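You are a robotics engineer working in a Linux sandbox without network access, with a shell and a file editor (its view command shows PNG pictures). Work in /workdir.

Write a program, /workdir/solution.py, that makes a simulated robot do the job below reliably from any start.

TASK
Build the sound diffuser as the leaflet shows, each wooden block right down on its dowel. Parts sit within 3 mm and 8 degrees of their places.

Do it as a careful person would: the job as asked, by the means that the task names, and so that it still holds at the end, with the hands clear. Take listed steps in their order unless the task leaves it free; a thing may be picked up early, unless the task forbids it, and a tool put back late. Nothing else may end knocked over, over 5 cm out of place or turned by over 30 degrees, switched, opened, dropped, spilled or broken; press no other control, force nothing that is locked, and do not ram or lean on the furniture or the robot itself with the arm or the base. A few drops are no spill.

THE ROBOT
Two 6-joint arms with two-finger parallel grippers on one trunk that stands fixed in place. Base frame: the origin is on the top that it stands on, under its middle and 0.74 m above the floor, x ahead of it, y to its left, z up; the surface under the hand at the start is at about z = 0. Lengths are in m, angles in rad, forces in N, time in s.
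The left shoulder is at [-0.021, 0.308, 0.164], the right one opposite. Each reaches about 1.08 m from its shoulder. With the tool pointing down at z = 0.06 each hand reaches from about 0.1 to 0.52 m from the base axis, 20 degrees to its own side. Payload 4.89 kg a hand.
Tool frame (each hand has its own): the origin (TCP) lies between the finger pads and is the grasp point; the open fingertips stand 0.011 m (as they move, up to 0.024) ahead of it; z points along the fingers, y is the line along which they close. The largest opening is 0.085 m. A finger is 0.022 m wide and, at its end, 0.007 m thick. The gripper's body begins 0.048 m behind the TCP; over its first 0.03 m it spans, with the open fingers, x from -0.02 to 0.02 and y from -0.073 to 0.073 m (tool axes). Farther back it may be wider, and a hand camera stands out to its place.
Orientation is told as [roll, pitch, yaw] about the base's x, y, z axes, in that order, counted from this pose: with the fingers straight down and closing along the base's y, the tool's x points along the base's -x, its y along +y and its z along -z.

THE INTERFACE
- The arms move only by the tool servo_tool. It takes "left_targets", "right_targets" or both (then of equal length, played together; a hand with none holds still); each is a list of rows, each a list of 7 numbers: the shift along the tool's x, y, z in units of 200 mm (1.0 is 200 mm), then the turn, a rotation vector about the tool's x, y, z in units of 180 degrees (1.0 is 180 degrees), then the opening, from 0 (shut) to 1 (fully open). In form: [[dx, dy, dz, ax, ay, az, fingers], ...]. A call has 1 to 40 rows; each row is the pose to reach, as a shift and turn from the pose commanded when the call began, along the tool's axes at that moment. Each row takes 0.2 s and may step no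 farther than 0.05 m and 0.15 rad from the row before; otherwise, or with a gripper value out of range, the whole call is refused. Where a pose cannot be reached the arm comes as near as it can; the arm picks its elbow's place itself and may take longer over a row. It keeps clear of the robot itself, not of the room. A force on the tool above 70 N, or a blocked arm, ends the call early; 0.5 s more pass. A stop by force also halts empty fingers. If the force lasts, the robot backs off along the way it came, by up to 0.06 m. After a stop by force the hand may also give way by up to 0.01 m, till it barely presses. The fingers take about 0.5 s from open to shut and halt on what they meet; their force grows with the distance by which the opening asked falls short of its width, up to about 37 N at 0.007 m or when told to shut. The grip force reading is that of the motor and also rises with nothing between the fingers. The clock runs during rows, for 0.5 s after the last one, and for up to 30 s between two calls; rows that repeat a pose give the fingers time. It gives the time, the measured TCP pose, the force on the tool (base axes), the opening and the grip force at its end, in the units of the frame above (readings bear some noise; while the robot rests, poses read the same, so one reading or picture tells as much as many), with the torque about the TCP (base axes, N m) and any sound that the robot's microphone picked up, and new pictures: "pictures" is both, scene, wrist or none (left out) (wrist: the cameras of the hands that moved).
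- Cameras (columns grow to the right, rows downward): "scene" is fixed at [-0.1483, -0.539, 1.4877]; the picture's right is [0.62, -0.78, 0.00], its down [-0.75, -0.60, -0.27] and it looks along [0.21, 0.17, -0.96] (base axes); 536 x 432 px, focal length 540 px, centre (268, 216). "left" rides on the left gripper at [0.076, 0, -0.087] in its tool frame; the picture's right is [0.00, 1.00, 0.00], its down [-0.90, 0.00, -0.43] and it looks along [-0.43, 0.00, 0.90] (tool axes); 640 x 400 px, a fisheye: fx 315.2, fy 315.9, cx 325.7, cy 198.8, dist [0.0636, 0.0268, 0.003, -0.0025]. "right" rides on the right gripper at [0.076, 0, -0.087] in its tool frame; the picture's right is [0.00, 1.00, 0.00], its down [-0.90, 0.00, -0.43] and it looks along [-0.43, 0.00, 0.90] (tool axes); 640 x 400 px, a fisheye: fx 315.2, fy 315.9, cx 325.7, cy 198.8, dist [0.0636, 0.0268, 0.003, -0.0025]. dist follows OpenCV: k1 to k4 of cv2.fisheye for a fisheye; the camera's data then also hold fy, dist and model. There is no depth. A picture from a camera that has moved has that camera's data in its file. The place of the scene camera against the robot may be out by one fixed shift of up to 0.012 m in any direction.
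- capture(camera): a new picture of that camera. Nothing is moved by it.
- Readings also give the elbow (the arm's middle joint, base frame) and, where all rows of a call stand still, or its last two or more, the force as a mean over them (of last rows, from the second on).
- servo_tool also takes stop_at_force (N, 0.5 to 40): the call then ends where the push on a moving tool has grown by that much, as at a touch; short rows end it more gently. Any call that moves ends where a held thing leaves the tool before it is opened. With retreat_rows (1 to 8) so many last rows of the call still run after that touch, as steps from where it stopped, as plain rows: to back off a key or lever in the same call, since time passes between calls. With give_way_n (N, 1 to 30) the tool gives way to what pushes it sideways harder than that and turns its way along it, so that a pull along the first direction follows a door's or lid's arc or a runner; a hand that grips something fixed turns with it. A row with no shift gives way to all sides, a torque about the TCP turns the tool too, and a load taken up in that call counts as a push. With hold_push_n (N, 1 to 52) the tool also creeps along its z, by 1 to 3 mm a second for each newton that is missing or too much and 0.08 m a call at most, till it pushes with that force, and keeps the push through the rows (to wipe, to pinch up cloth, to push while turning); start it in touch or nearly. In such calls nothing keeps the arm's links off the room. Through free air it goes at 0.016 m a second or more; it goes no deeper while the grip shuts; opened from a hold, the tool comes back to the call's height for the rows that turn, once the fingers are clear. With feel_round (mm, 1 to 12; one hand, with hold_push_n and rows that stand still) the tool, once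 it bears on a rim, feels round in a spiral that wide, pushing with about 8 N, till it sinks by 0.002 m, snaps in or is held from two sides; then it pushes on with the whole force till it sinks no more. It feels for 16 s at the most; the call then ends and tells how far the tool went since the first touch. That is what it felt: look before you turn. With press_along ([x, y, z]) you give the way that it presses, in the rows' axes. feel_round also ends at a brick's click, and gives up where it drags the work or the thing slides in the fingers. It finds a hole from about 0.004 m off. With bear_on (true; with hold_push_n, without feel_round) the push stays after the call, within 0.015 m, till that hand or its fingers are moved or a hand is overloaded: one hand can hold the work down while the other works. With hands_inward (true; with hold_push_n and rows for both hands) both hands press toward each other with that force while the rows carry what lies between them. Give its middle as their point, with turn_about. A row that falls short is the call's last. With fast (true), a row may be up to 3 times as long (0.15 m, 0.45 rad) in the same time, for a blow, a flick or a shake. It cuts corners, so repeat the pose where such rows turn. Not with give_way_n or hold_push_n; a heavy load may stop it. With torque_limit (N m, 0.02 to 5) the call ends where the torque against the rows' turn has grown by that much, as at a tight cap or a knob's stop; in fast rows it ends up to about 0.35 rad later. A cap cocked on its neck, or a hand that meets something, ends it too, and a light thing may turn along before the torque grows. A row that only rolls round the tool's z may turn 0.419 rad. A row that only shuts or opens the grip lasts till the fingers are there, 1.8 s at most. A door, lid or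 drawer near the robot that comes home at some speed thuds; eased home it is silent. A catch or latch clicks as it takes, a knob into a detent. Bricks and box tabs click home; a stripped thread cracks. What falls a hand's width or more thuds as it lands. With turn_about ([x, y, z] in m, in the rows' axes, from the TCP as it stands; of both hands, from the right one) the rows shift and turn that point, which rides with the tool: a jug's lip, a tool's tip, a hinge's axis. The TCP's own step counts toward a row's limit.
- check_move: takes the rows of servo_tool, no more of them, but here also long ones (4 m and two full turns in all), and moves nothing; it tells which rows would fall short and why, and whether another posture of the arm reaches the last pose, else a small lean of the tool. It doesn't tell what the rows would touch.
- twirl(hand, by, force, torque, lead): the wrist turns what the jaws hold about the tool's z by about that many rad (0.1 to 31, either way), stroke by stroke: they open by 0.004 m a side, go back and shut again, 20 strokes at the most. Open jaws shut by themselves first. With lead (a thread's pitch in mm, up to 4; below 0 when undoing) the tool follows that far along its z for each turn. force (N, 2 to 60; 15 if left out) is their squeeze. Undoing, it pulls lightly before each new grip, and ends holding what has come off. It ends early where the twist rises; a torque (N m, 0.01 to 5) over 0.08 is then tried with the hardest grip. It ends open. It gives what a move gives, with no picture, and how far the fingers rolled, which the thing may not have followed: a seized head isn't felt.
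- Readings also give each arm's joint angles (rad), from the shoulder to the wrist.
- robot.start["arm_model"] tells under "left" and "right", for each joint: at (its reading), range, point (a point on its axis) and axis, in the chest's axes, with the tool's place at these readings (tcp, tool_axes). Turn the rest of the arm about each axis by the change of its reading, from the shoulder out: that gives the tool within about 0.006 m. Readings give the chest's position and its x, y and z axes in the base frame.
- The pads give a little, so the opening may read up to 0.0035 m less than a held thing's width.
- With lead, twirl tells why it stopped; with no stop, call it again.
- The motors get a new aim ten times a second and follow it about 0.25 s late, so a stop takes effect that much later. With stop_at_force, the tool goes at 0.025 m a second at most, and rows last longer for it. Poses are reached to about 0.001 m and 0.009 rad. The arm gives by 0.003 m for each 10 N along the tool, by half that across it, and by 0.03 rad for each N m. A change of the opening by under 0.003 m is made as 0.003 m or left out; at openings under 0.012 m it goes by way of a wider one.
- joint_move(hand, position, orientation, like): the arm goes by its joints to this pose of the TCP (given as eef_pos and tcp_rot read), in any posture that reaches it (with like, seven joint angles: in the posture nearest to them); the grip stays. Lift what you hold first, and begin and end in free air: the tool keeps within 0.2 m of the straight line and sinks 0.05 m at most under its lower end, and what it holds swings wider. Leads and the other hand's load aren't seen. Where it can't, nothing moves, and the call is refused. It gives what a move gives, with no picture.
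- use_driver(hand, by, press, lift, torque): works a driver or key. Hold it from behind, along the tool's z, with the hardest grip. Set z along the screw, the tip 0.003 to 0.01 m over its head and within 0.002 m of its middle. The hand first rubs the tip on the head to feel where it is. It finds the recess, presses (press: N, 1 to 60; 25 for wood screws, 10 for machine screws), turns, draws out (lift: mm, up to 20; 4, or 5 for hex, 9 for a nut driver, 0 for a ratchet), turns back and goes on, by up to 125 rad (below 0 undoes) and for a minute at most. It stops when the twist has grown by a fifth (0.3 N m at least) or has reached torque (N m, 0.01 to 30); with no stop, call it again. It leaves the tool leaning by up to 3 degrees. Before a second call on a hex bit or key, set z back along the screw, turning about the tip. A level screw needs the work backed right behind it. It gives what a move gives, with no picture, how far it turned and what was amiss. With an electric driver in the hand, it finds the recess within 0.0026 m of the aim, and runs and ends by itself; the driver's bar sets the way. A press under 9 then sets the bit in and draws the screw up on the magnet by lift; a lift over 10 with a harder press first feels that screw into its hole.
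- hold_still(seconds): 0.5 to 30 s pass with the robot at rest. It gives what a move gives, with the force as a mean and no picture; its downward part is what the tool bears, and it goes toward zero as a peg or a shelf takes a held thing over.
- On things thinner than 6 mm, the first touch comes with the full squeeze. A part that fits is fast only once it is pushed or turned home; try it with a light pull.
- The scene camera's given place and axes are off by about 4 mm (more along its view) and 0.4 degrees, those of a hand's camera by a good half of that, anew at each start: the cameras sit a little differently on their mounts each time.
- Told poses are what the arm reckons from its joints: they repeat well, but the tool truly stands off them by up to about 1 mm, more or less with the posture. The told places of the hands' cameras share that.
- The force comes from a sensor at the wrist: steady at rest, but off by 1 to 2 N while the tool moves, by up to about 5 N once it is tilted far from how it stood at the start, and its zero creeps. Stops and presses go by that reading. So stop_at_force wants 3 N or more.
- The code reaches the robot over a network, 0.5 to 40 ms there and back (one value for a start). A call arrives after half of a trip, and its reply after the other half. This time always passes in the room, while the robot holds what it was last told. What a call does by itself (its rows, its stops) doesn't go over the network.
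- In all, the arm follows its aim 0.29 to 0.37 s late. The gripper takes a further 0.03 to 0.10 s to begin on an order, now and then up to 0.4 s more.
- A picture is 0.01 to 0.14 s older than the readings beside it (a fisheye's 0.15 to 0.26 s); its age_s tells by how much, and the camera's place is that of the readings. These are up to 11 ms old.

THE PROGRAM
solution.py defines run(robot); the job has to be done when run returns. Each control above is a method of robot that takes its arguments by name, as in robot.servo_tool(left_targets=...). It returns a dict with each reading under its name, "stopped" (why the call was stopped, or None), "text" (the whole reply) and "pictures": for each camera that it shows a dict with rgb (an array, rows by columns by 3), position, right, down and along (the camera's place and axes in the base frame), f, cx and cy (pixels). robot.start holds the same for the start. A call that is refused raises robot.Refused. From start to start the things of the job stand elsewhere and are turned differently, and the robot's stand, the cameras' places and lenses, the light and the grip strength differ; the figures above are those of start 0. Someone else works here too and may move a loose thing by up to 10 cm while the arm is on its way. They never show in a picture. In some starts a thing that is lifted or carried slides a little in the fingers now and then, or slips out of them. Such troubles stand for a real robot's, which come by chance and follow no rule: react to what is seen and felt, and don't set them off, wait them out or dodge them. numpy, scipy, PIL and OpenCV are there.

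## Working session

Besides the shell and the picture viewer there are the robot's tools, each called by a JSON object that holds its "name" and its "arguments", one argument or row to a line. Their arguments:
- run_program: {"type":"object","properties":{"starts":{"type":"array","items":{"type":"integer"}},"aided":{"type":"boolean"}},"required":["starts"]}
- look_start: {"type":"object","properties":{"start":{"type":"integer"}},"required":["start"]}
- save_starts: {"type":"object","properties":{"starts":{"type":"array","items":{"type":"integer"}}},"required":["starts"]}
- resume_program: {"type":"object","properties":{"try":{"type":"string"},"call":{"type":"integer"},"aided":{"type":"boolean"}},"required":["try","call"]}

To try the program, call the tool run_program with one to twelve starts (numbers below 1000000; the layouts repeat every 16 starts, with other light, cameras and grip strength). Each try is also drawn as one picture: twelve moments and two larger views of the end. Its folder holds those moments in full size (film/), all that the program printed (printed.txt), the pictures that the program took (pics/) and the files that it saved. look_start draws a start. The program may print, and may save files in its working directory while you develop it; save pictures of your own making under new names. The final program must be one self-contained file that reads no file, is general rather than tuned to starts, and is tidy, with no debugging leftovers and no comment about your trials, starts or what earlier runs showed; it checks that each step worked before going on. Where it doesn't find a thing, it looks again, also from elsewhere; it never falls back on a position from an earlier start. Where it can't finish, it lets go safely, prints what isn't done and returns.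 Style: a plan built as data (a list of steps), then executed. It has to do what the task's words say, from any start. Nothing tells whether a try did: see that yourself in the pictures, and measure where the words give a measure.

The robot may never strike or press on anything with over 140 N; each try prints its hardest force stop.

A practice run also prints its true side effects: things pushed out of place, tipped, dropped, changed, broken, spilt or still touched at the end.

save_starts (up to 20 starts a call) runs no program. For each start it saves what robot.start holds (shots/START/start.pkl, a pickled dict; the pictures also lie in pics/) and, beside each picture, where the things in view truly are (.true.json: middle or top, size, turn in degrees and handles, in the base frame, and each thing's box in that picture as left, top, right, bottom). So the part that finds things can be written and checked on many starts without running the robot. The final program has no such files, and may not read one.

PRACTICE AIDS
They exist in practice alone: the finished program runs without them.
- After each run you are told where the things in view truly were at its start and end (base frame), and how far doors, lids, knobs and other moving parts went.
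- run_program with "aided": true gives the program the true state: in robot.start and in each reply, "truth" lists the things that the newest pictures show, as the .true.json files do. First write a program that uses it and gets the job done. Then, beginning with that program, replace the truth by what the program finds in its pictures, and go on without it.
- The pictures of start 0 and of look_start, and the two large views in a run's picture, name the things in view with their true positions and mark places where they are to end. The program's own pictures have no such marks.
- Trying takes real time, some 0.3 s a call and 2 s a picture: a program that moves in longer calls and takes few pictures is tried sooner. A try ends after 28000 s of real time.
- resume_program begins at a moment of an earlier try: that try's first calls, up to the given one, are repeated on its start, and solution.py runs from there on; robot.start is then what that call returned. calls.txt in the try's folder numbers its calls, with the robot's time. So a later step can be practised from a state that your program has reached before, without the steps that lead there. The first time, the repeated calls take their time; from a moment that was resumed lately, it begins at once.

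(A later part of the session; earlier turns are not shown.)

```bash
cd /workdir; cat src/40_plan.py
```

```text
# ------------------------------------------------------------------ what is known of the bench

KIT_TOP = FLOOR + max(HEIGHT.values())
BENCH_TOP = box(np.eye(4), (-1, -2, -1), (2, 2, 0))
PROOF = 0.4  # enough to tell which end has the hole
ROOM_TOP = 0.3  # no thing on the bench is taken to be higher


def slab(top, near=-1.0, right=-2.0, left=2.0):
    return box(np.eye(4), (near, right, -0.5), (2, left, top))


def beside(ys, top):
    return [slab(top, left=min(ys)), slab(top, right=max(ys))]


class Bench:
    """The board, the leaflet and the blocks, as last seen."""

    def __init__(self):
        self.board = self.leaflet = None
        self.built = {}  # wood by cell
        self.blocks = []
        self.extent = []  # the places where the kit's things have been seen, the board's first
        self.unsettled = False  # a block has fallen and not been looked for yet
        self.shaken = []  # where blocks stood round it
        self.litter = []  # the spots that turned out not to be bare
        self.strays, self.clutter = [], []  # blocks that have rolled away from the kit, and the things seen round them

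    def fixed(self, built=None):
        board = [] if self.board is None else moved(self.board, board_solids(self.built if built is None else built))
        return board + (self.leaflet.solids if self.leaflet else [])

    def things(self, but=None):
        return self.fixed({cell: wood for cell, wood in self.built.items() if not but or cell != but.cell}) \
            + [block.solid for block in self.blocks if block is not but]

    def sure(self):
        return [block for block in self.blocks if not block.doubtful]

    def known(self, but=None):
        return self.fixed() + [block.solid for block in self.sure() if block is not but]

    def neighbours(self, cell):
        return [other for other in self.built if length(np.subtract(other, cell)) < 1.5]

    def span(self, margin):
        """How far the kit reaches to the right and to the left. Beyond it stand other people's things."""
        ys = [y for _, y in self.extent]
        return [min(ys) - margin, max(ys) + margin]

    def unknown(self):
        """Where the hands must not go, for not having been looked at."""
        if not self.extent:
            return [slab(ROOM_TOP)]
        strays = [block for block in self.blocks if block in self.strays]
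        ys = self.span(0.2) + [block.pose[1, 3] + side for block in strays for side in (-0.16, 0.16)]
        return beside(ys, ROOM_TOP) + ([] if self.leaflet else [slab(ROOM_TOP, near=0.42)])

    def ceiling(self):
        """Ways through the air keep above this. A block that is missing may lie on top of the others."""
        return slab(KIT_TOP + SIDE * self.unsettled)

    def dowels(self):
        half = np.array([DOWEL_RADIUS, DOWEL_RADIUS, DOWEL_TOP / 2])
        return [Box(self.board @ cell_pose(cell, half[2]), half) for cell in CELLS if cell not in self.built]

    def free_cells(self, wood):
        return [cell for cell in CELLS if self.leaflet.pattern[cell] == wood and cell not in self.built]

    def lacking(self, wood):
        """How many blocks of this wood are neither in place nor in sight."""
        return len(self.free_cells(wood)) - sum(block.wood == wood for block in self.sure())

    def wanted(self, woods):
        return [wood for wood in woods if self.lacking(wood) > 0]

    def add(self, found, views):
        """Take in blocks that these pictures showed, and forget the doubtful ones that they account for."""
        for new in found:
            if self.lacking(new.wood) > 0 or new.standing:
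                self.blocks = [new] + [block for block in self.blocks
                                       if not block.doubtful or apart(block.pose, new.pose) > SIDE / 2]
                for view in views:
                    if judge_block(view, new.wood, new.pose, self.known(new), 0.001).merit > 0.5:
                        new.note_ends(view, self.known(new))
        self.blocks = [block for block in self.blocks if not block.doubtful or self.lacking(block.wood) > 0]

    def loosen(self, block):
        """Count a built block as loose again."""
        del self.built[block.cell]
        self.blocks.append(block)
        block.cell, block.proof = None, PROOF

    def lose(self, wood, place):
        """A block fell from this place; it may have knocked any of those round it."""
        for block in self.blocks:
            if apart(block.pose, place) < 0.2:
                block.doubtful = True
                self.shaken.append(block.pose)
        self.blocks.append(Block(wood, resting(wood, *place[:2, 3], 0, 0), doubtful=True))
        self.unsettled = True

    def settle(self):
        """The search is over: what it did not confirm is forgotten."""
        self.blocks, self.unsettled, self.shaken = self.sure(), False, []


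# ------------------------------------------------------------------ planning

GRIP_DEPTH = 0.020  # fingertips stay over a neighbour of the next lower wood
PICK_OPENING, RELEASE_OPENING = 0.058, 0.052
PAD = 0.009  # from the fingertip to the middle of the grip
MOST_LEAN = 1.05
AWKWARD = 4.0  # a move that costs more is worth a detour
SLANTS = (0, 0.05, -0.05, 0.1, -0.1)
DRAGS = (0.05, 0.08, 0.12)
CRAMPED = 0.155  # over a dowel nearer to its own base a hand has hardly any room
MOST_DRAW = 0.03  # so far may the board be drawn from its place
REST = np.array([-2.0, -0.1, 0.9, 0.8, np.pi / 2, -1.0])  # nearly upright, out of the other arm's way
CAMERA, SIGHT = np.array([0.076, 0, -0.087]), unit(np.array([-0.4, 0, 0.92]))  # in the tool's frame
# A block's turns about the line that the fingers close along.
STANDING, LYING, ON_HEAD = [0], [np.pi / 2, -np.pi / 2], [np.pi]

# Take the block with this grasp from the frame start to the frame end; cell is None for a place on the bench.
# A move without a block is one of the board itself.
Move = namedtuple("Move", "cost arm block grasp start end cell dragged", defaults=(None, False))


def cheapest(moves):
    return min(moves, key=lambda move: move.cost, default=None)


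def grasp_at(height, tilt, back=0.0):
    """The tool's pose in the frame of a block that it holds this high, closing along the block's y."""
    return tool_pose((0, 0, height), 0, tilt) @ pose((0, 0, PAD - fingertip(SIDE) - back))


def top_grasps(wood):
    """The grasps by which a block can be set on its dowel among the others."""
    return np.array([grasp_at(HEIGHT[wood] / 2 - GRIP_DEPTH + PAD * np.cos(tilt) + 0.011 * abs(np.sin(tilt)), tilt)
                     for tilt in np.linspace(-1, 1, 11)])


def hold_depths(wood, grasps):
    """How far inside the block's outline the middle of the grip lies."""
    middles = grasps @ (0, 0, fingertip(SIDE) - PAD, 1)
    return (block_half(wood) - abs(middles[:, :3])).min(axis=1)


def all_grasps(wood):
    """Grasps from all round, at the ends and along the block, deep and shallow."""
    heights = np.linspace(-1, 1, 2 * round(HEIGHT[wood] / SIDE) + 1) * (HEIGHT[wood] / 2 - 0.011)
    tilts = np.linspace(-np.pi, np.pi, 32, endpoint=False)
    grasps = np.array([grasp_at(*values) for values in product(heights, tilts, (0, 0.009, 0.017))])
    fits = tool_gaps(grasps, hand_boxes(SIDE), [Box(np.eye(4), block_half(wood))]) > -0.001
    return grasps[fits & (hold_depths(wood, grasps) > 0.0019)]


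def pinches(block):
    """Grasps from any side that pay no heed to the block's faces; they are only good for dragging it."""
    top = block.pose[2, 3] + abs(block.pose[2, :3]) @ block.solid.half
    tcps = [on_table(*block.pose[:2, 3], yaw, top - HEIGHT["maple"] / 2) @ top_grasps("maple")[::2]
            for yaw in np.radians(range(0, 360, 15))]
    grasps = np.linalg.inv(block.pose) @ np.concatenate(tcps)
    return grasps[openings(block.wood, grasps) < FULL_OPENING - 0.005]


def openings(wood, grasps):
    """How wide the fingers open for each grasp."""
    return 2 * abs(grasps[..., :3, 1]) @ block_half(wood) + PICK_OPENING - SIDE


def grasps_for(block):
    return top_grasps(block.wood) if block.standing else all_grasps(block.wood)


def quarters(frames):
    """Each frame of a block with the three that only differ by quarter turns about its length."""
    return (frames[..., None, :, :] @ np.array([pose(turn=(0, 0, n * np.pi / 2)) for n in range(4)])).reshape(-1, 4, 4)


def resting(wood, x, y, yaw, turn):
    """The frame of a block that rests on the bench."""
    frame = on_table(x, y, yaw) @ pose(turn=(0, turn, 0))
    return raised(frame, abs(frame[2, :3]) @ block_half(wood))


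def off_middle(points):
    """How far each point lies outside the middle strip of the bench, toward an edge."""
    return np.maximum(abs(points[..., 0] - BENCH_MIDDLE) - 0.12, 0)


def lean_costs(tcps):
    """The hand had best point down, and rather lean its camera down than up."""
    leans = np.arccos(np.clip(-tcps[:, 2, 2], -1, 1))
    costs = 0.3 * (leans + leans ** 2 + np.maximum(tcps[:, 2, 0], 0))
    return np.where((leans < MOST_LEAN) & (abs(tcps[:, 2, 1]) < 0.75), costs, np.inf)


def suited(wood, grasps, turns):
    """Tell for each grasp whether it can set the block on a free bench in one of these turns."""
    tcps = np.concatenate([resting(wood, 0, 0, 0, turn) @ grasps for turn in turns])
    fine = np.isfinite(lean_costs(tcps)) & (tool_gaps(tcps, hand_boxes(PICK_OPENING), [BENCH_TOP]) > 0.004)
    return fine.reshape(len(turns), -1).any(axis=0)


def hover(tcps, slant=0.0):
    """The poses above these at which the hand and its block clear the whole kit.

    The way up keeps between the fingers' faces, and ends so far to the side as the slant says.
    """
    result = raised(tcps, KIT_TOP + 0.02)
    across, rise = tcps[..., :2, 1], np.clip(tcps[..., 2:3, 1], -0.75, 0.75)
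    result[..., :2, 3] += slant * across[..., ::-1] * [1, -1] - (KIT_TOP + 0.02) * across * rise / (1 - rise ** 2)
    return result


class Planner:
    """Chooses grasps, places to look from and ways through the air. It moves nothing."""

    def __init__(self, arms, bench):
        self.arms, self.bench = arms, bench
        self.refused = []  # arms and poses that the robot turned down
        self.coming = {}  # the cell that is filled next, with its wood
        self.snags = {arm: [] for arm in arms}  # places that a hand could not pass

    def other(self, arm):
        return next(other for other in self.arms if other is not arm)

    def other_links(self, arm):
        """The other arm's links, once it is at rest."""
        other = self.other(arm)
        return other.links() if other.resting else other.posture(self.rest_joints(other))[1]

    def shoulder_range(self, arm, obstacles):
        """How far the shoulder can swing either way, on the board's side of the tall blocks that stand in its way."""
        tall = [solid for solid in obstacles if apart(solid.pose, pose(arm.base)) < 0.25 and solid.half[2] > 0.03]
        if not tall:
            return -np.pi, np.pi
        pans = np.linspace(-np.pi, np.pi, 127)
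        free = arm.link_gaps(np.array([(pan, -0.3, *REST[2:]) for pan in pans]), tall) > 0.004
        x, y, _ = (self.bench.board[:3, 3] - arm.base) * arm.mirror
        stretches, within = ndimage.label(free)[0], max(arm.angles[0], np.arctan2(y, x) - 0.5)
        return pans[stretches == stretches[np.argmin(np.where(free, abs(pans - within), np.inf))]][[0, -1]]

    def rest_joints(self, arm):
        """The posture to rest in, on the board's side of any block that is, or will be, in the shoulder's way."""
        obstacles = self.bench.things() + self.bench.fixed(self.coming)
        return np.append(max(REST[0], self.shoulder_range(arm, obstacles)[0] + 0.15), REST[1:])

    def change_cost(self, arm):
        return 0.5 * (not self.other(arm).resting) + 3 * (not arm.calibrated)

    def body_costs(self, arm, tcps, obstacles):
        """How awkward each pose is for the arm itself; infinite where it cannot be taken."""
        joints = arm.joints_for(tcps)
        gaps = arm.body_gaps(joints, self.other_links(arm))
        if (gaps > 0).any():
            gaps[gaps > 0] = np.minimum(gaps[gaps > 0], arm.link_gaps(joints[gaps > 0], obstacles) - 0.004)
            low, high = self.shoulder_range(arm, obstacles)
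            gaps[(joints[:, 0] < low - 0.1) | (joints[:, 0] > high + 0.1)] = -1
        for side, tcp in self.refused:
            gaps[(side == arm.side) & (abs(tcps - tcp).max(axis=(1, 2)) < 0.02)] = -1
        return np.where(gaps > 0, 25 * np.maximum(0.02 - gaps, 0), np.inf)

    def way_costs(self, arm, tcps, grasps, slant, hand, load, obstacles):
        """How awkward the way up from each pose is, with any load held in each grasp; infinite where it is barred."""
        rises, worst = hover(tcps, slant) - tcps, np.zeros(len(tcps))
        for share in (1, 0.25, 0.5, 0.75, 0.08) + (0.03,) * bool(slant):
            alive = np.isfinite(worst)
            poses, near = tcps[alive] + share * rises[alive], obstacles if share > 0.05 else self.bench.dowels()
            frames = poses @ np.linalg.inv(grasps[alive])
            gaps = tool_gaps(frames, grown(load, -0.004 * (share < 0.1)), near) + 0.002 if load else 1
            free = np.minimum(gaps, tool_gaps(poses, hand, obstacles)) > 0.006 * bool(slant) * (share > 0.1)
            worst[alive] = np.where(free, np.maximum(worst[alive], self.body_costs(arm, poses, obstacles)), np.inf)
        return worst + 2 * abs(slant)

    def approaches(self, arm, wood, frames, grasps, obstacles, on_board=False, dragged=False):
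        """The cost and the slant of coming down with each grasp (rows) on each frame of a block (columns)."""
        tcps, held = (frames @ grasps[:, None]).reshape(-1, 4, 4), grasps.repeat(len(frames), axis=0)
        hand = hand_boxes(RELEASE_OPENING if on_board else openings(wood, grasps).max(initial=PICK_OPENING))
        load = [] if dragged else [Box(np.eye(4), block_half(wood))]
        costs = lean_costs(tcps) + 30 * np.maximum(0.011 - hold_depths(wood, held), 0)
        alive = np.isfinite(costs)
        barriers = obstacles + [BENCH_TOP] + self.bench.unknown() + self.bench.dowels() * (not on_board)
        gaps = tool_gaps(tcps[alive], hand, barriers)
        costs[alive] += np.where(gaps > 0.0025, 30 * np.maximum(0.012 - gaps, 0), np.inf)
        (strains, ways), slants = np.full((2, len(tcps)), np.inf), np.zeros(len(tcps))
        strains[np.isfinite(costs)] = self.body_costs(arm, tcps[np.isfinite(costs)], obstacles)
        for slant in SLANTS[:1 if on_board else None]:
            poor = np.nonzero(ways > strains + 0.1 + 2 * abs(slant))[0]
            if len(poor):
                tried = self.way_costs(arm, tcps[poor], held[poor], slant, hand, load, obstacles)
                slants[poor[tried < ways[poor]]], ways[poor] = slant, np.minimum(tried, ways[poor])
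        alive = np.isfinite(ways)
        costs[alive] += 25 * np.maximum(0.02 - tool_gaps(tcps[alive], hand[:3], obstacles + [BENCH_TOP]), 0)
        costs[alive] += np.clip(-30 * tool_gaps(tcps[alive], hand, beside(self.bench.span(0.07), KIT_TOP)), 0, 1.5)
< truncated lines 299-380 >
...arthest from the arm's base, or None if there is no need or no room."""
        bench = self.bench
        dowels = np.array([bench.board @ cell_pose(cell, 0) for cell in CELLS])[:, :3, 3]
        shifts = np.concatenate([[(0, 0, 0)], *(share * MOST_DRAW * COMPASS for share in (0.5, 0.75, 1))])
        boards = np.array([pose(shift) @ bench.board for shift in shifts])
        distances = self.base_distances(dowels + shifts[:, None]).min(axis=1)
        gaps = tool_gaps(boards, board_solids({}), bench.leaflet.solids + [block.solid for block in bench.blocks])
        astray = length(boards[:, :2, 3] - bench.extent[0])
        allowed = (gaps >= min(gaps[0], 0.012)) & (astray <= max(astray[0], MOST_DRAW + 0.005))
        n = np.argmax(distances * allowed)
        return shifts[n] if distances[0] < min(CRAMPED, distances[n] - 0.008) else None

    def draw_board(self):
        """A move that draws a cramped board clear: by two inner dowels while it is bare, else by a block in place."""
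        bench, shift = self.bench, self.board_shift()
        if shift is None:
            return None
        handles = [(wood, cell, quarters(seat(cell, wood))) for cell, wood in bench.built.items()] \
            or [("maple", None, quarters(cell_pose((column, 1.5), FLOOR + 0.007))[::2]) for column in (1, 2, 3)]
        moves = []
        for arm, (wood, cell, frames) in product(self.arms, handles):
            boards, grasps, costs = (bench.board, pose(shift) @ bench.board), top_grasps(wood), self.change_cost(arm)
            for board in boards:
                others = [Box(board @ seat(*other), block_half(other[1]))
                          for other in bench.built.items() if other[0] != cell]
                others += bench.leaflet.solids + [block.solid for block in bench.blocks]
                costs += self.options(arm, wood, board @ frames, grasps, others, True, True)
            twist = abs(np.cross(bench.board[:3, :3] @ frames[0, :3, 3], unit(shift))[2])
            grasp, frame = np.unravel_index(costs.argmin(), costs.shape)
            moves.append(Move(costs.min() + 30 * twist * bool(cell), arm, None, frames[frame] @ grasps[grasp], *boards))
        return cheapest(move for move in moves if np.isfinite(move.cost))

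    def bearings(self, places):
        """The arm nearest to the board, and the angles at which these places lie from its base."""
        arm = min(self.arms, key=lambda arm: length(arm.base - self.bench.board[:3, 3]))
        x, y, _ = ((places - arm.base) * arm.mirror).T
        return arm, np.arctan2(y, x)

    def convenience(self, frame):
        """Blocks that lie far from the board, or behind a shoulder, are best taken early."""
        return 1.5 * (min(self.bearings(frame[:3, 3])[1], 0) - apart(frame, self.bench.board))

    def cut_off(self, places, built):
        """Tell for each place whether the blocks on these cells leave both arms little room to get there."""
        arm, bearings = self.bearings(places)
        limit, _ = self.shoulder_range(arm, self.bench.fixed(built))
        return (bearings < limit + 0.65) & (length(places - self.other(arm).base) > 0.8)

    def rescue(self, move):
        """Set aside a block that would be hard to get at after this move."""
        bench = self.bench

        def handy(block, frame, built):
            return not self.cut_off(frame[:3, 3], built) \
                and self.can_take(block.wood, frame, top_grasps(block.wood), bench.fixed(built))[0]

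        return first(self.set_aside(block, lambda spot: handy(block, spot, bench.leaflet.pattern))
                     for block in bench.sure() if block is not move.block and block.standing
                     and not handy(block, block.pose, {**bench.built, move.cell: move.block.wood}))

    def free(self, block):
        """A move that helps to get at a block that no hand can take where it is."""
        wood, frame, grasps = block.wood, block.pose, grasps_for(block)
        if self.can_take(wood, frame, grasps, self.bench.things(block))[0]:
            return None
        return self.clear_way(wood, frame, grasps, block) \
            or self.drag(block, np.concatenate(quarters(np.eye(4))[:, None] @ grasps)) \
            or self.drag(block, pinches(block)) \
            or self.clear_way(wood, frame, pinches(block), block) \
            or self.clear_way(wood, frame, grasps, block, self.bench.built)

    def drag(self, block, grasps):
        """A move that drags the block a little way, to where it can be taken, and never toward the bench's edge."""
        wood, obstacles = block.wood, self.bench.things(block)
        picks = [self.options(arm, wood, block.pose[None], grasps, obstacles, dragged=True) for arm in self.arms]
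        grasps = grasps[np.isfinite(picks).any(axis=(0, 2))]
        if not len(grasps):
            return None
        on_bench = np.array([*self.bench.extent, (0, 0), block.pose[:2, 3]]) - block.pose[:2, 3]
        low, high = on_bench.min(axis=0) - 0.001, on_bench.max(axis=0) + 0.001
        shifts = np.concatenate([distance * COMPASS for distance in DRAGS])
        shifts = shifts[((low < shifts[:, :2]) & (shifts[:, :2] < high)).all(axis=1)]
        ways = np.array([[pose(share * shift) @ block.pose for share in (0, 0.25, 0.5, 0.75, 1)] for shift in shifts])
        room = tool_gaps(ways.reshape(-1, 4, 4), [Box(np.eye(4), block.solid.half)], obstacles).reshape(len(ways), -1)
        ways = ways[(room > np.minimum(room[:, :1] - 0.001, 0.004)).all(axis=1) & (room[:, -1] > 0.004)]
        moves = []
        for arm, way in product(self.arms, ways[self.can_take(wood, ways[:, -1], grasps_for(block), obstacles)]):
            costs = self.options(arm, wood, way, grasps, obstacles, dragged=True).sum(axis=1)
            if np.isfinite(costs).any():
                cost = costs.min() + self.change_cost(arm) + 40 * off_middle(way[-1, :3, 3])
                moves.append(Move(cost, arm, block, grasps[costs.argmin()], way[0], way[-1], dragged=True))
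        return cheapest(moves)

    def clear_way(self, wood, frame, grasps, own=None, cells=()):
        """Set aside a block that keeps these grasps from the own one, or from a place on the board.

        Besides the loose blocks, only those on these cells may be moved.
        """
        bench = self.bench
        blocks = [Block(bench.built[cell], bench.board @ seat(cell, bench.built[cell]), cell=cell) for cell in cells] \
            + sorted((block for block in bench.sure() if block is not own), key=lambda block: -apart(block.pose, frame))
        staying, hindrances = bench.fixed({cell: bench.built[cell] for cell in bench.built if cell not in cells}), []

        def passable(*solids):
            return self.can_take(wood, frame, grasps, [*staying, *solids], not own)[0]

        if not passable():
            return None
        for block in blocks:
            if passable(block.solid):
                staying.append(block.solid)
            else:
                hindrances.insert(0, block)
        return first(self.set_aside(block, lambda spot: apart(spot, frame) > 0.12
                                    and passable(Box(spot, block.solid.half))) for block in hindrances)

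    def free_spots(self, block, turns):
        """Frames for the block on the kit's part of the bench, those with most room first."""
        (near, right), (far, left) = np.min(self.bench.extent, axis=0), np.max(self.bench.extent, axis=0)
        width, height = (HEIGHT[block.wood], SIDE) if turns == LYING else (SIDE, HEIGHT[block.wood])
        xs, ys = np.arange(near, far, 0.03), np.arange(right + 0.05, left - 0.05, 0.03)
        points = np.array(list(product(xs, ys, [SIDE / 2])))
        bases = [rod_box(arm.base * [1, 1, 0], arm.base, 0.13) for arm in self.arms] + [rod_box(*rod) for rod in TRUNK]
        room = point_gaps(points, self.bench.things(block) + self.bench.litter + bases).min(axis=1)
        by_then = {cell: wood for cell, wood in self.bench.leaflet.pattern.items()
                   if HEIGHT[wood] <= HEIGHT[block.wood]}
        worth = np.minimum(room, 0.12) - 0.05 * length(points - block.pose[:3, 3]) - 0.2 * self.cut_off(points, by_then)
        worth -= 0.4 * off_middle(points)
        worth[room < np.hypot(width, SIDE) / 2 + 0.007] = -1
        worth[self.base_distances(points) < 0.135 + height] = -1  # the shoulder sweeps there
        spots = []
        while worth.max() > -1 and len(spots) < (200 if turns == LYING else 360):
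            point = points[np.argmax(worth)]
            worth[length(points - point) < 0.05] = -1
            spots += [resting(block.wood, *point[:2], yaw, turn) for yaw in HEADINGS for turn in turns]
        return np.array(spots).reshape(-1, 4, 4)

    def set_aside(self, block, suits=None):
        """A move that stands the block on a free spot that suits, or else brings a fallen block nearer to standing."""
        wood, grasps, obstacles = block.wood, grasps_for(block), self.bench.things(block)
        stages = [(STANDING, None), (LYING, STANDING), (LYING, LYING), (ON_HEAD, LYING)]
        choices = []
        for turns, next_turns in stages[:1 if block.standing else None]:
            moves = self.moves(block, block.pose, self.free_spots(block, turns), grasps[suited(wood, grasps, turns)])
            next_grasps = grasps[suited(wood, grasps, next_turns)] if next_turns else None
            move = first(move for move in moves[:60 if next_turns else None] if (not suits or suits(move.end))
                         and (not next_turns or self.can_take(wood, move.end, next_grasps, obstacles)[0]))
            if move:
                choices.append(move._replace(cost=move.cost + 2 * bool(next_turns)))
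                if move.cost < AWKWARD:
                    break
        return cheapest(choices)

    def put_away(self, move):
        """The move with another end on the bench, for a block that is already in the fingers."""
        for turns in (STANDING, LYING, ON_HEAD):
            spots = self.free_spots(move.block, turns)
            end = self.best_frame(move, spots[length(spots[:, :2, 3] - move.end[:2, 3]) > 0.06])
            if end is not None:
                return move._replace(end=end, cell=None)
        return None

    def viewpoints(self, target, distance, earlier, arms, sight):
        """Arms and poses to look at the target from, along the sight: the best first, unlike the earlier ones."""
        bench, choices = self.bench, []
        yaws, tilts, ranges = np.array(list(product(HEADINGS, (0.25, -0.05, 0.55, 0.85, -0.4), (1, 1.35)))).T
        tcps = np.array([tool_pose((0, 0, 0), yaw, tilt) for yaw, tilt in zip(yaws, tilts)])
        sights = tcps[:, :3, :3] @ SIGHT
        eyes = target - distance * ranges[:, None] * sights
        tcps[:, :3, 3] = eyes - tcps[:, :3, :3] @ CAMERA
        patch = level_grid(target, 0.11, target[2], 0.05).reshape(-1, 3)
        barriers = bench.things() + bench.unknown() + bench.clutter + [bench.ceiling()]
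        for arm in arms:
            free = tool_gaps(tcps, arm.boxes(), barriers) > 0.02
            costs = self.body_costs(arm, tcps, bench.things()) + self.change_cost(arm) + 2 * (ranges - sights @ sight)
            for n in np.nonzero(free & np.isfinite(costs))[0]:
                joints = arm.joints_for(tcps[n])
                rods = arm.posture(joints)[1][:LINKS] + self.other_links(arm) + TRUNK
                cost = costs[n] + 0.08 * length(joints - arm.joints())
                cost += 3 * hidden(eyes[n], patch, [rod_box(*rod) for rod in rods] + bench.fixed()[2:]).mean()
                cost += sum(np.exp(-(length(view.eye - eyes[n]) / 0.08) ** 2)
                            + 0.5 * np.exp(-length(view.pose[:3, 0] - tcps[n, :3, 1]) ** 2) for view in earlier[-4:])
                choices.append((cost, arm, tcps[n]))
        return [choice[1:] for choice in sorted(choices, key=lambda choice: choice[0])]

    def route(self, arm, goal):
        """The tool poses, one a row, of a way through the air to these joint angles; None if there is none."""
        start, links, things, carried = arm.joints(), self.other(arm).links(), self.bench.things(), arm.boxes()
        barriers = things + [self.bench.ceiling()], self.bench.unknown(), self.bench.clutter

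        def gaps(joints):
            tcps = arm.posture(joints)[0]
            to_snags = length(tcps[:, None, :3, 3] - np.reshape(self.snags[arm], (-1, 3)))
            return np.array([arm.body_gaps(joints, links) - 0.005, arm.link_gaps(joints, things) - 0.003,
                             *(tool_gaps(tcps, carried, boxes) - 0.008 for boxes in barriers),
                             to_snags.min(axis=1, initial=1) - 0.06]).T

        def postures(way):
            return np.concatenate([swing(arm, a, b) for a, b in zip(way, way[1:])])

        def clear(way):
            return np.isfinite(way).all() and (gaps(postures(way)) > least).all()

        def lifted(joints, by):
            higher = arm.joints_for(raised(arm.posture(joints)[0], by))
            return higher + 2 * np.pi * np.round((joints - higher) / (2 * np.pi))

        def ways():
            rolls = [roll for roll in goal[5] + 2 * np.pi * np.arange(-1, 2) if abs(roll) < 4.8]
            ends = [np.append(goal[:5], roll) for roll in sorted(rolls, key=lambda roll: abs(roll - start[5]))]
            for end in ends:
                yield [start, end]
                yield from ([start, lifted((start + end) / 2, by), end] for by in (0.05, 0.12, 0.22))
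                yield from ([start, lifted(start, by), lifted(end, by), end] for by in (0.06, 0.15, 0.28))
            chance = np.random.default_rng(0)
            vias = np.array([start, *ends])[chance.integers(len(ends) + 1, size=(2, 1500))]
            vias = vias[0] + (vias[1] - vias[0]) * chance.random((1500, 1))
            vias += chance.normal(size=(1500, 6)) * chance.random((1500, 1)) * [0.6, 0.5, 0.6, 0.6, 0.5, 0.8]
            vias = vias[(gaps(vias) > 0).all(axis=1)
                        & (length(arm.joints_for(arm.posture(vias)[0])[:, :5] - vias[:, :5]) < 0.01)]
            yield from joined_trees([[start]], [[end] for end in ends], vias[:300], clear)

        least = np.minimum(gaps(np.array([start, goal])).min(axis=0) - 0.001, 0)
        return next((list(arm.posture(postures(way))[0]) for way in ways() if clear(way)), None)


def joined_trees(outward, inward, vias, clear):
    """Grow two trees of ways through the vias; yield a whole way whenever they meet."""
    for via in vias:
        reached = []
        for tree in (outward, inward):
            nearest = sorted(tree, key=lambda way: length(way[-1] - via) + 0.3 * len(way))[:2]
            way = next((way + [via] for way in nearest if clear([way[-1], via])), None)
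            if way:
                tree.append(way)
                reached.append(way)
        if len(reached) == 2:
            yield reached[0] + reached[1][-2::-1]
```

```bash
cd /workdir; sed -n 297,382p src/40_plan.py
```

```text
        costs[alive] += 25 * np.maximum(0.02 - tool_gaps(tcps[alive], hand[:3], obstacles + [BENCH_TOP]), 0)
        costs[alive] += np.clip(-30 * tool_gaps(tcps[alive], hand, beside(self.bench.span(0.07), KIT_TOP)), 0, 1.5)
        costs[alive] += 200 * np.maximum(0.01 - tool_gaps(tcps[alive], hand, self.bench.clutter), 0)
        return np.reshape([costs + np.maximum(strains, ways), slants], (2, len(grasps), len(frames)))

    def options(self, *arguments, **kind):
        """The costs of the approaches; infinite where there is none."""
        return self.approaches(*arguments, **kind)[0]

    def approaches_for(self, move, frames, on_board=False):
        """The costs and the slants with which the move's arm and grasp come down on these frames of its block."""
        wood, obstacles = move.block.wood, self.bench.things(move.block)
        return self.approaches(move.arm, wood, frames, move.grasp[None], obstacles, on_board, move.dragged)[:, 0]

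    def slant(self, move, frame):
        return self.approaches_for(move, frame[None])[1, 0]

    def best_frame(self, move, frames, on_board=False):
        """The frame for the block that suits the move best, or None."""
        costs, _ = self.approaches_for(move, frames, on_board)
        return frames[costs.argmin()] if np.isfinite(costs).any() else None

    def moves(self, block, start, ends, grasps, cell=None):
        """The moves that bring the block from the start to each of the ends, the cheapest first."""
        moves, starts, obstacles = [], quarters(start), self.bench.things(block)
        for arm in self.arms:
            picks = self.options(arm, block.wood, starts, grasps, obstacles)
            best = [n for n in np.argsort(picks.min(axis=1))[:16] if np.isfinite(picks[n]).any()]
            if best:
                costs = self.options(arm, block.wood, ends, grasps[best], obstacles, cell is not None)
                costs += picks[best].min(axis=1)[:, None] + self.change_cost(arm)
                costs += 0 if cell else 6 * off_middle(ends[:, :3, 3])
                moves += [Move(cost, arm, block, grasps[n], starts[picks[n].argmin()], end, cell)
                          for end, cost, n in zip(ends, costs.min(axis=0), np.take(best, costs.argmin(axis=0)))
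                          if np.isfinite(cost)]
        return sorted(moves, key=lambda move: move.cost)

    def can_take(self, wood, frames, grasps, obstacles, on_board=False):
        """Tell for each frame of a block whether a hand can come down on it."""
        costs = [self.options(arm, wood, quarters(frames), grasps, obstacles, on_board) for arm in self.arms]
        return np.isfinite(costs).any(axis=(0, 1)).reshape(-1, 4).any(axis=1)

    def next_cell(self, wood):
        """The free cell of this wood to fill first: going backward, the one that best bears being last drops out."""
        bench = self.bench
        cells = bench.free_cells(wood)

        def cost_if_last(cell):
            place = bench.board @ seat(cell, wood)
            obstacles = bench.fixed({**bench.built, **{other: wood for other in cells if other != cell}})
            return min(self.options(arm, wood, quarters(place), top_grasps(wood), obstacles, True).min()
                       + 5 * apart(place, pose(arm.base)) for arm in self.arms)

        while len(cells) > 1:
            cells.remove(min(cells, key=cost_if_last))
        return cells[0]

    def next_move(self, wood, cell):
        """The move that fills the cell, or else one that must come before it. Fallen blocks are stood up first."""
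        bench, self.coming = self.bench, {cell: wood}
        for arm in self.arms:
            arm.resting &= arm.joints()[0] > self.rest_joints(arm)[0] - 0.2
        fallen = sorted((block for block in bench.sure() if not block.standing), key=lambda block: -block.pose[2, 3])
        move = first(map(self.set_aside, fallen)) or first(map(self.free, fallen)) or self.draw_board()
        if move:
            return move
        place = bench.board @ seat(cell, wood)
        blocks = [block for block in bench.sure() if block.wood == wood and block.standing]

        def to_place(block, frame):
            return self.moves(block, frame, quarters(place), top_grasps(wood), cell)

        moves = [move for block in blocks for move in to_place(block, block.pose)]
        if moves:
            move = min(moves, key=lambda move: move.cost + self.convenience(move.start))
            return self.rescue(move) or move
        return first(self.set_aside(block, lambda spot: to_place(block, spot)) for block in blocks) \
            or self.clear_way(wood, place, top_grasps(wood)) or first(map(self.free, blocks))

    def base_distances(self, points):
        return np.min([length((points - arm.base)[..., :2]) for arm in self.arms], axis=0)

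    def board_shift(self):
        """The shift that takes a cramped board farthest from the arm's base, or None if there is no need or no room."""
        bench = self.bench
        dowels = np.array([bench.board @ cell_pose(cell, 0) for cell in CELLS])[:, :3, 3]
```

```bash
cd /workdir; cat src/50_job.py | head -330
```

```text
# ------------------------------------------------------------------ the job

GRIP_OPENING = 0.030
TOUCH = 7.0  # newtons
BENCH_DEPTH = 0.56


class Builder:
    """Carries out the steps of the plan. A step raises Trouble if it cannot be seen to have worked."""

    def __init__(self, robot):
        self.arms = [Arm(robot, side) for side in ("right", "left")]
        self.bench = Bench()
        self.planner = Planner(self.arms, self.bench)

    # moving

    def rest(self, arm):
        if not arm.resting:
            self.fly(arm, self.planner.route(arm, self.planner.rest_joints(arm)))
            arm.resting = True

    def travel(self, arm, tcp, opening=None):
        """Go through the air to this pose, once the other arm has made room. A pose that fails is not chosen again."""
        self.rest(self.planner.other(arm))
        way = self.planner.route(arm, arm.joints_for(tcp))
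        arm.resting = arm.resting and not way
        try:
            self.fly(arm, way, opening)
        except Trouble:
            self.check_grip(arm)
            self.planner.refused.append((arm.side, tcp))
            raise

    def fly(self, arm, way, opening=None):
        if not way:
            raise Trouble(f"the {arm.side} arm has no clear way")
        stop = arm.follow(way, opening)
        if not stop and arm.miss(way[-1]) > 0.004:
            arm.aim = arm.tcp
            stop = arm.follow(straight(arm.aim, way[-1]))
        self.check_grip(arm)
        if stop not in (None, SHORT) or arm.miss(way[-1]) > 0.01:
            arm.aim, places = arm.tcp, np.array(way + way[-1:] * 2)[:, :3, 3]
            self.planner.snags[arm].append(places[np.argmin(length(places - arm.tcp[:3, 3])) + 2])
            raise Trouble(f"the {arm.side} arm was held up on its way")

    def check_grip(self, arm):
        if arm.load and not arm.holding:
            raise Trouble(f"the {arm.load.wood} block slipped from the fingers")

    def lower(self, arm, tcp, height, slant=0.0):
        """Come down toward the pose, to this height over it, or till the tool touches. Tell whether it touched.

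        A height below the pose asks for a touch, and the way is taken more slowly.
        """
        arm.perch = hover(tcp, slant)
        way = (arm.perch - tcp) / (arm.perch - tcp)[2, 3]
        start, end = tcp + way * (arm.aim[2, 3] - tcp[2, 3]), tcp + way * height
        step = 0.003 if height < 0 else 0.04
        stop = arm.follow(straight(arm.aim, start) + straight(start, end, step), stop_at_force=TOUCH)
        self.check_grip(arm)
        if stop == SHORT and arm.tcp[2, 3] > tcp[2, 3] + 0.004:
            self.give_up(arm, tcp)
        return bool(stop) or arm.tcp[2, 3] > end[2, 3] + 0.003

    def give_up(self, arm, tcp):
        self.planner.refused.append((arm.side, tcp))
        raise Trouble(f"a pose is out of the {arm.side} arm's reach")

    def rise(self, arm):
        if arm.perch is not None:
            perch, arm.perch = arm.perch, None
            self.fly(arm, straight(arm.aim, perch))

    # looking

    def look(self, arm):
        """Take a picture; it also tells how a held block sits."""
        picture = arm.picture()
        self.check_grip(arm)
        rods = arm.links()[:LINKS] + self.planner.other(arm).links() + TRUNK
        blinds = moved(arm.tcp, hand_boxes(arm.width)) + [rod_box(*rod) for rod in rods]
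        view = View(picture, arm.mount, blinds, self.bench.things())
        if arm.load:
            self.follow_load(arm, view)
            view.blinds += moved(arm.tcp, [arm.load.solid])
        return view

    def look_at(self, target, distance, earlier=(), arms=None, sight=-UP):
        """A picture of the target from a new side, or None if no hand can get there."""
        arms = arms or [arm for arm in self.arms if arm.load] or self.arms
        for arm, tcp in self.planner.viewpoints(target, distance, earlier, arms, sight)[:6]:
            try:
                self.travel(arm, tcp)
                return self.look(arm)
            except Trouble:
                if arm.load and not arm.holding:
                    raise
        return None

    def search(self, around, spread, distance, sight=-UP):
        """Yield pictures and their targets round a place, always of the spots that were seen least."""
        spots = level_grid((BENCH_DEPTH / 2, around[1]), 0.9, 0.03, 0.04).reshape(-1, 3)
        spots = spots[(spots[:, 0] > 0) & (spots[:, 0] < BENCH_DEPTH)]
        worth = np.exp(-length(spots[:, :2] - around) / spread)
        nearby = np.exp(-(length(spots[:, None] - spots) / 0.12) ** 2)
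        views = []
        for _ in range(14):
            n = np.argmax(nearby @ worth / np.sqrt(nearby.sum(axis=1)))
            worth *= 1 - 0.6 * nearby[n]
            view = self.look_at(spots[n], distance, views, sight=sight)
            if view:
                yield view, spots[n]
                views.append(view)
                worth[view.sees(spots, self.bench.things()) & (length(spots - view.eye) < 1.3 * distance)] *= 0.25

    def take_in(self, view, centre, radius, wary=False):
        """Bring what is known of the blocks round this place in line with the picture.

        A fallen block may pass for a standing one, so a wary look takes only a close match for sure at a new place.
        """
        bench = self.bench
        near = [block for block in bench.blocks if length(block.pose[:2, 3] - centre[:2]) < radius]
        for block in near:
            seen = judge_block(view, block.wood, block.pose, bench.known(block), 0.005, colour_weight=0.4)
            if not block.doubtful and seen.distance < max(block.distance, 0.3):
                block.doubtful = seen.merit < 0.45
                if not block.doubtful:
                    block.pose, block.distance = seen.pose, seen.distance
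            if not block.doubtful and seen.merit > 0.45:
                block.note_ends(view, bench.known(block))
        found = find_standing(view, centre, radius, bench.known(), [block for block in near if block.doubtful])
        for block in found:
            if wary and block.merit < 0.85 and all(apart(block.pose, place) > 0.004 for place in bench.shaken):
                block.doubtful = True
        bench.extent += [block.pose[:2, 3] for block in found if not block.doubtful and len(bench.extent) <= len(CELLS)]
        bench.add(found, [view])

    def follow_board(self, view):
        """Measure the board anew, if enough of it is in sight. Return its pose, or None if it is not where it lay."""
        bench = self.bench
        others = [block.solid for block in bench.blocks]
        reach, play = (0.005, 0.005, 0, 0, 0, 0.03), (0, 0, 0.001, 0.004, 0.004, 0)
        fit = fit_board(view, bench.board, bench.built, others, reach, play)
        if fit.support < 0.55 or len(fit.points) < 12:
            return None if fit.missed > 15 else bench.board
        bench.board = on_table(*fit.pose[:2, 3], yaw_of(fit.pose))
        return fit.pose

    def follow_load(self, arm, view):
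        """Measure how the block sits in the fingers; it may have slid or turned in them."""
        wood, frame, near = arm.load.wood, arm.tcp @ arm.load.pose, (0.002, 0.002, 0.001, 0.003, 0.01, 0.01)
        fit = fit_block(view, wood, frame, [], near)
        for turn in (0, -0.25, 0.25, -0.5, 0.5):
            if fit.support < 0.85:
                guess = arm.tcp @ pose((0, 0, 0.012), (0, turn, 0)) @ pose((0, 0, -0.012)) @ arm.load.pose
                slid = fit_block(view, wood, guess, [], (0.008, 0.001, 0.012, 0, 0.15, 0))
                slid = fit_block(view, wood, slid.pose, [], near)
                if slid.support > 0.65 and slid.support * len(slid.points) > 1.1 * fit.support * len(fit.points):
                    fit = slid
        if fit.support > 0.5:
            arm.load.pose = np.linalg.inv(arm.tcp) @ fit.pose

    # the steps of the survey

    def lift_hands(self):
        for arm in self.arms:
            self.fly(arm, straight(arm.aim, raised(arm.aim, max(ROOM_TOP + 0.12 - arm.aim[2, 3], 0))))

    def find_board(self):
        bench = self.bench
        around = (BENCH_MIDDLE, -0.25) if bench.board is None else bench.board[:2, 3]
        for view, _ in self.search(around, 0.25, 0.42):
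            board = find_board(view, bench.built)
            if board is not None:
                bench.board = board
                bench.extent.append(board[:2, 3])
                return
        raise Trouble("the board was not found")

    def calibrate(self, arm):
        """Learn how the hand's camera sits, from pictures of the board from several sides."""
        bench, views, fits = self.bench, [], []
        for _ in range(9):
            view = self.look_at(raised(bench.board, DOWEL_TOP)[:3, 3], 0.27, views, [arm])
            if not view:
                break
            fit = fit_board(view, bench.board, bench.built, [], (0.015, 0.015, 0.008, 0, 0, 0.04))
            if fit.support < 0.55:
                self.find_board()
                continue
            views, fits = views[-3:] + [view], fits[-3:] + [fit]
            if len(views) == 4:
                board = on_table(*fits[0].pose[:2, 3], yaw_of(fits[0].pose))
                mount, board, _ = calibrate(views, fits, board)
                fits = [fit_board(view, board, bench.built, [], (0.002, 0.002, 0, 0, 0, 0.01)) for view in views]
                mount, board, miss = calibrate(views, fits, board)
                if miss < 0.4:
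                    arm.mount, arm.calibrated, bench.board = mount, True, board
                    break

    def calibrate_cameras(self):
        """The nearer hand's camera is needed; the work can go on without the farther one's."""
        arms = sorted(self.arms, key=lambda arm: length(arm.base - self.bench.board[:3, 3]))
        for arm in arms:
            self.calibrate(arm)
        if not arms[0].calibrated:
            raise Trouble(f"the {arms[0].side} camera could not be calibrated")

    def read_leaflet(self):
        for view, _ in self.search((0.46, self.bench.board[1, 3]), 0.15, 0.33, unit(np.array([0.6, 0, -0.8]))):
            self.bench.leaflet = find_leaflet(view, [])
            if self.bench.leaflet:
                return
        raise Trouble("the leaflet could not be read")

    def find_blocks(self, woods=tuple(HEIGHT)):
        """Look till all blocks of these woods are accounted for: from place to place, and closely at doubtful ones."""
        bench, views = self.bench, []
        lost = [block.pose for block in bench.blocks if block.doubtful]
        looks = self.search(lost[-1][:2, 3], 0.1, 0.33) if lost else self.search(bench.board[:2, 3], 0.5, 0.38)
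        for turn in range(36):
            if not bench.wanted(woods):
                return
            hints = [block for block in bench.blocks if block.doubtful and block.wood in woods and block.merit > 0]
            hint = max(hints, key=lambda block: block.merit) if hints and turn % 3 and (lost or turn > 2) else None
            if hint:
                view, target = self.look_at(hint.pose[:3, 3], 0.27, views), hint.pose[:3, 3]
            else:
                view, target = next(looks, (None, None))
            if view:
                views.append(view)
                self.take_in(view, target, 0.33, wary=bool(lost) and turn < 5)
                if lost or turn > 12:
                    bench.add(find_fallen(views[-5:], bench.wanted(woods), bench.known()), views[-5:])
            if hint in bench.blocks:
                hint.merit -= 0.5

    def find_hole(self, block):
        """Look at a fallen block's ends. If neither shows, it is stood up on a guess, and looked at then."""
        axis, views = block.pose[:3, 2] * np.copysign(1, block.pose[2, 2]), []
        for outward in (axis, -axis, axis, -axis):
            if block.proof < PROOF and not block.doubtful:
                end = block.pose[:3, 3] + outward * HEIGHT[block.wood] / 2
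                view = self.look_at(end, 0.27, views, sight=-unit(1.2 * outward + UP))
                if view:
                    views.append(view)
                    self.take_in(view, end, 0.13)
        block.proof = max(block.proof, PROOF)

    def look_round(self, block):
        """See what else stands near a block that has rolled away from the kit, before a hand goes there."""
        bench, views = self.bench, []
        for _ in range(5):
            views += filter(None, [self.look_at(block.pose[:3, 3], 0.36, views)])
        if views:
            bench.clutter = find_clutter(views, block.pose[:2, 3], bench.known())
            bench.strays.append(block)

    def inspect(self, cells, view=None):
        """Look till these blocks are seen to sit right on their dowels, and return those that were not.

        Any block that is twice seen askew counts as loose again, if a hand can get at it.
        """
        bench, views, waiting, askew = self.bench, [], set(cells), set()
        for _ in range(4):
            middle = bench.board @ cell_pose(np.mean(list(waiting or CELLS), axis=0), 0.06)
            view = view or self.look_at(middle[:3, 3], 0.27, views)
            if view and self.follow_board(view) is None:
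                self.find_board()
            elif view:
                for cell, wood in list(bench.built.items()):
                    place = bench.board @ seat(cell, wood)
                    others = [solid for solid in bench.known() if apart(solid.pose, place) > 0.001]
                    frame = seen_on_dowel(view, wood, place, others)
                    if frame is place:
                        waiting.discard(cell)
                    elif frame is not None and cell in askew \
                            and self.planner.can_take(wood, frame, top_grasps(wood), others)[0]:
                        print(f"a {wood} block sits askew and is set anew")
                        bench.loosen(Block(wood, frame, cell=cell))
                        waiting.discard(cell)
                    elif frame is not None:
                        askew.add(cell)
                        waiting.add(cell)
            if not waiting:
                break
            views, view = views + [view] * bool(view), None
        return waiting

    # the steps of the building

    def set_block(self, count):
        """Go on till so many blocks are on their dowels, wood by wood, making room or trying anew as need be."""
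        bench = self.bench
        for _ in range(30):
            if len(bench.built) >= count:
                return
            if bench.unsettled and apart(bench.blocks[-1].pose, bench.board) < 0.35:
                self.inspect(bench.built)
            wood = first(wood for wood in HEIGHT if bench.free_cells(wood))
            self.find_blocks({wood, *(block.wood for block in bench.blocks if block.doubtful)})
            bench.settle()
            right, left = bench.span(0.03)
            for block in bench.sure():
                if not right < block.pose[1, 3] < left and block not in bench.strays:
                    self.look_round(block)
                if not block.standing:
                    self.find_hole(block)
            if all(not block.doubtful for block in bench.blocks):
                self.make(self.choose(wood))
        raise Trouble("too many attempts")

    def choose(self, wood):
        """The next move toward setting a block of this wood. Failed poses get another try if nothing else is left."""
        planner = self.planner
        move = planner.next_move(wood, planner.next_cell(wood))
        if not move and planner.refused:
            planner.refused.clear()
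            return self.choose(wood)
        if not move:
            raise Trouble("no block can be brought to the next dowel")
        return move

    def make(self, move):
        try:
            if not self.planner.other(move.arm).resting:
                self.rest(self.planner.other(move.arm))
            elif not move.block:
```

```bash
cd /workdir; cat src/50_job.py | tail -n +331
```

```text
                self.draw_board(move)
            elif move.dragged:
                self.drag(move)
            else:
                self.pick(move)
                self.insert(move) if move.cell else self.put_down(move)
        except Trouble as trouble:
            print(f"{trouble}; trying anew")
            self.free_hand(move)

    def look_over(self):
        self.inspect(self.bench.built)
        self.set_block(len(CELLS))

    def reach_for(self, move):
        """Bring the open fingers round the block, looking at it on the way. Return its frame."""
        arm, block, start, grasp = move.arm, move.block, move.start, move.grasp
        slant = self.planner.slant(move, start)
        self.travel(arm, hover(start @ grasp, slant), openings(block.wood, grasp))
        for tcp in (start @ grasp, move.end @ grasp):
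            if not arm.reaches(tcp):
                self.give_up(arm, tcp)
        if block.cell:
            self.bench.loosen(block)
        for height in (GRIP_DEPTH + 0.015, 0):
            before = block.pose
            self.take_in(self.look(arm), block.pose[:3, 3], 0.13)
            start = block.pose @ np.linalg.inv(before) @ start
            changed = any(other.doubtful for other in self.bench.blocks + [block])
            flipped = block.pose[:3, 2] @ before[:3, 2] < 0
            if changed or flipped or self.planner.best_frame(move, start[None]) is None:
                raise Trouble(f"the {block.wood} block cannot be taken as planned")
            if self.lower(arm, start @ grasp, height, slant):
                self.planner.refused.append((arm.side, start @ grasp))
                block.doubtful = True
                raise Trouble("the fingers met something")
        return start

    def drag(self, move):
        """Pinch the block and draw it along, just off the bench. Where it ends up is looked at afterwards."""
        self.reach_for(move)
        arm, shift, opening = move.arm, pose(move.end[:3, 3] - move.start[:3, 3]), move.arm.opening
        move.block.pose, move.block.doubtful, start = move.end, True, arm.aim
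        arm.grip(GRIP_OPENING)
        way = straight(raised(start, 0.003), raised(shift @ start, 0.003), 0.005) + [shift @ start]
        arm.follow(way, stop_at_force=TOUCH)
        arm.perch = hover(arm.aim, self.planner.slant(move, move.end))
        self.let_go(arm, opening)

    def draw_board(self, move):
        """Pinch the board and slide it along the bench, then see where it lies."""
        arm, bench = move.arm, self.bench
        opening = RELEASE_OPENING + (0 if bench.built else PITCH + 2 * DOWEL_RADIUS - SIDE)
        self.travel(arm, hover(move.start @ move.grasp), opening)
        for height in (GRIP_DEPTH + 0.015, 0):
            board = self.follow_board(self.look(arm))
            if board is None or self.lower(arm, board @ move.grasp, height):
                self.planner.refused.append((arm.side, move.start @ move.grasp))
                self.rise(arm)
                self.find_board()
                raise Trouble("the board cannot be taken as planned")
        arm.grip(GRIP_OPENING)
        start = arm.aim
        arm.follow(straight(start, move.end @ np.linalg.inv(move.start) @ start, 0.003), stop_at_force=2 * TOUCH)
        bench.board, arm.perch = on_table(*(arm.aim - start)[:2, 3], 0) @ bench.board, hover(arm.aim)
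        self.let_go(arm, opening)
        self.inspect(bench.built, self.look(arm))

    def pick(self, move):
        arm, block, start = move.arm, move.block, self.reach_for(move)
        arm.grip(GRIP_OPENING)
        if not arm.holding:
            block.doubtful = True
            raise Trouble(f"the fingers did not close on the {block.wood} block")
        self.bench.blocks.remove(block)
        arm.load = Block(block.wood, np.linalg.inv(arm.tcp) @ start)
        self.rise(arm)

    def insert(self, move):
        arm, bench, wood, cell = move.arm, self.bench, move.block.wood, move.cell
        for _ in range(3):
            end = self.planner.best_frame(move, quarters(bench.board @ seat(cell, wood)), True)
            if end is None:
                raise Trouble("the dowel is out of reach")
            self.travel(arm, hover(end @ move.grasp))
            if self.slide_on(arm, cell, np.linalg.inv(bench.board) @ end):
                bench.built[cell] = wood
                self.let_go(arm, RELEASE_OPENING)
                if cell in self.inspect([cell], self.look(arm)):
                    bench.lose(bench.built.pop(cell), end)
                return
            self.rise(arm)
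            neighbours = bench.neighbours(cell)
            self.inspect(neighbours)
            if neighbours != bench.neighbours(cell):
                raise Trouble(f"another block kept the {wood} block from its dowel")
        self.planner.refused.append((arm.side, end @ move.grasp))
        raise Trouble(f"the {wood} block does not go onto its dowel")

    def slide_on(self, arm, cell, place):
        """Lower the block to its place on the board, measuring both on the way. Tell whether it got right down."""
        bench = self.bench
        tops = [FLOOR + HEIGHT[bench.built[other]] for other in bench.neighbours(cell)]
        for height in (max(tops, default=DOWEL_TOP) - FLOOR + 0.008, -0.005):
            board = self.follow_board(self.look(arm))
            if board is None:
                self.rise(arm)
                self.find_board()
                return False
            if self.lower(arm, board @ place @ np.linalg.inv(arm.load.pose), height) != (height < 0):
                return False
        for _ in range(3):
            if self.clearance(arm) > FLOOR + 0.006:
                arm.feel_round()
                self.check_grip(arm)
            if self.clearance(arm) > FLOOR + 0.006:
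                self.look(arm)
        return self.clearance(arm) < FLOOR + 0.006

    def clearance(self, arm):
        """How high the held block's underside is over the bench."""
        frame = arm.tcp @ arm.load.pose
        return frame[2, 3] - abs(frame[2, :3]) @ arm.load.solid.half

    def put_down(self, move):
        arm, wood, slant = move.arm, move.block.wood, self.planner.slant(move, move.end)
        self.travel(arm, hover(move.end @ move.grasp, slant))
        solid = Box(move.end, block_half(wood))
        for height in (0.02, -0.012):
            view = self.look(arm)
            self.take_in(view, move.end[:3, 3], 0.13)
            if self.planner.best_frame(move, move.end[None]) is None:
                raise Trouble("the spot for the block is not free")
            tcp = move.end @ np.linalg.inv(arm.load.pose)
            if height > 0 and not looks_bare(view, solid, self.bench.things()) \
                    or self.lower(arm, tcp, height, slant) and self.clearance(arm) > 0.006:
                self.bench.litter.append(solid)
                raise Trouble("something lies on the spot for the block")
        self.bench.blocks.append(Block(wood, move.end, proof=PROOF))
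        self.let_go(arm, PICK_OPENING)
        self.take_in(self.look(arm), move.end[:3, 3], 0.13)

    def let_go(self, arm, opening):
        arm.load = None
        arm.grip(opening)
        self.rise(arm)

    def free_hand(self, move):
        """After trouble, bring the hand back up, empty."""
        arm = move.arm
        for _ in range(4):
            try:
                if arm.load and not arm.holding:
                    self.bench.lose(arm.load.wood, arm.tcp)
                    arm.load = None
                if not arm.load:
                    return self.let_go(arm, max(arm.opening, arm.width + 0.012 * (arm.opening < SIDE)))
                self.rise(arm)
                move = self.planner.put_away(move) or move._replace(end=move.start)
                return self.put_down(move)
            except Trouble as trouble:
                print(f"{trouble}; trying anew")
        raise Trouble("there is no room to put the block down")

    def withdraw(self):
        """Bring the arms to rest. A block that is still in the fingers is first lowered till it bears, and let go."""
        for arm in self.arms:
            if arm.load and arm.holding:
                self.lower(arm, raised(arm.aim, -self.clearance(arm)), -0.005)
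            if arm.load:
                self.let_go(arm, PICK_OPENING)
            self.rest(arm)


def building_steps(builder):
    """Wood by wood, as the leaflet orders."""
    woods = sorted(builder.bench.leaflet.pattern.values(), key=list(HEIGHT).index)
    steps = [(f"set {wood} block {woods[:n].count(wood)}", builder.set_block, n) for n, wood in enumerate(woods, 1)]
    return steps + [("look the diffuser over", builder.look_over)]


def carry_out(plan):
    """Do the steps in their order. Tell whether all of them worked."""
    for number, (_, action, *arguments) in enumerate(plan):
        try:
            action(*arguments)
        except Exception as trouble:  # whatever it is, the hands have yet to let go and withdraw
            print(f"Stopped: {trouble}. Not done: " + "; ".join(step[0] for step in plan[number:]) + ".")
            return False
    return True


def run(robot):
    builder = Builder(robot)
    survey = [("lift the hands", builder.lift_hands),
              ("find the board", builder.find_board),
              ("calibrate the hands' cameras", builder.calibrate_cameras),
              ("read the leaflet", builder.read_leaflet),
              ("find the blocks", builder.find_blocks)]
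    built = carry_out(survey) and carry_out(building_steps(builder))
    print("The diffuser is built." if built else "The diffuser is not finished.")
    carry_out([("withdraw the hands", builder.withdraw)])
```

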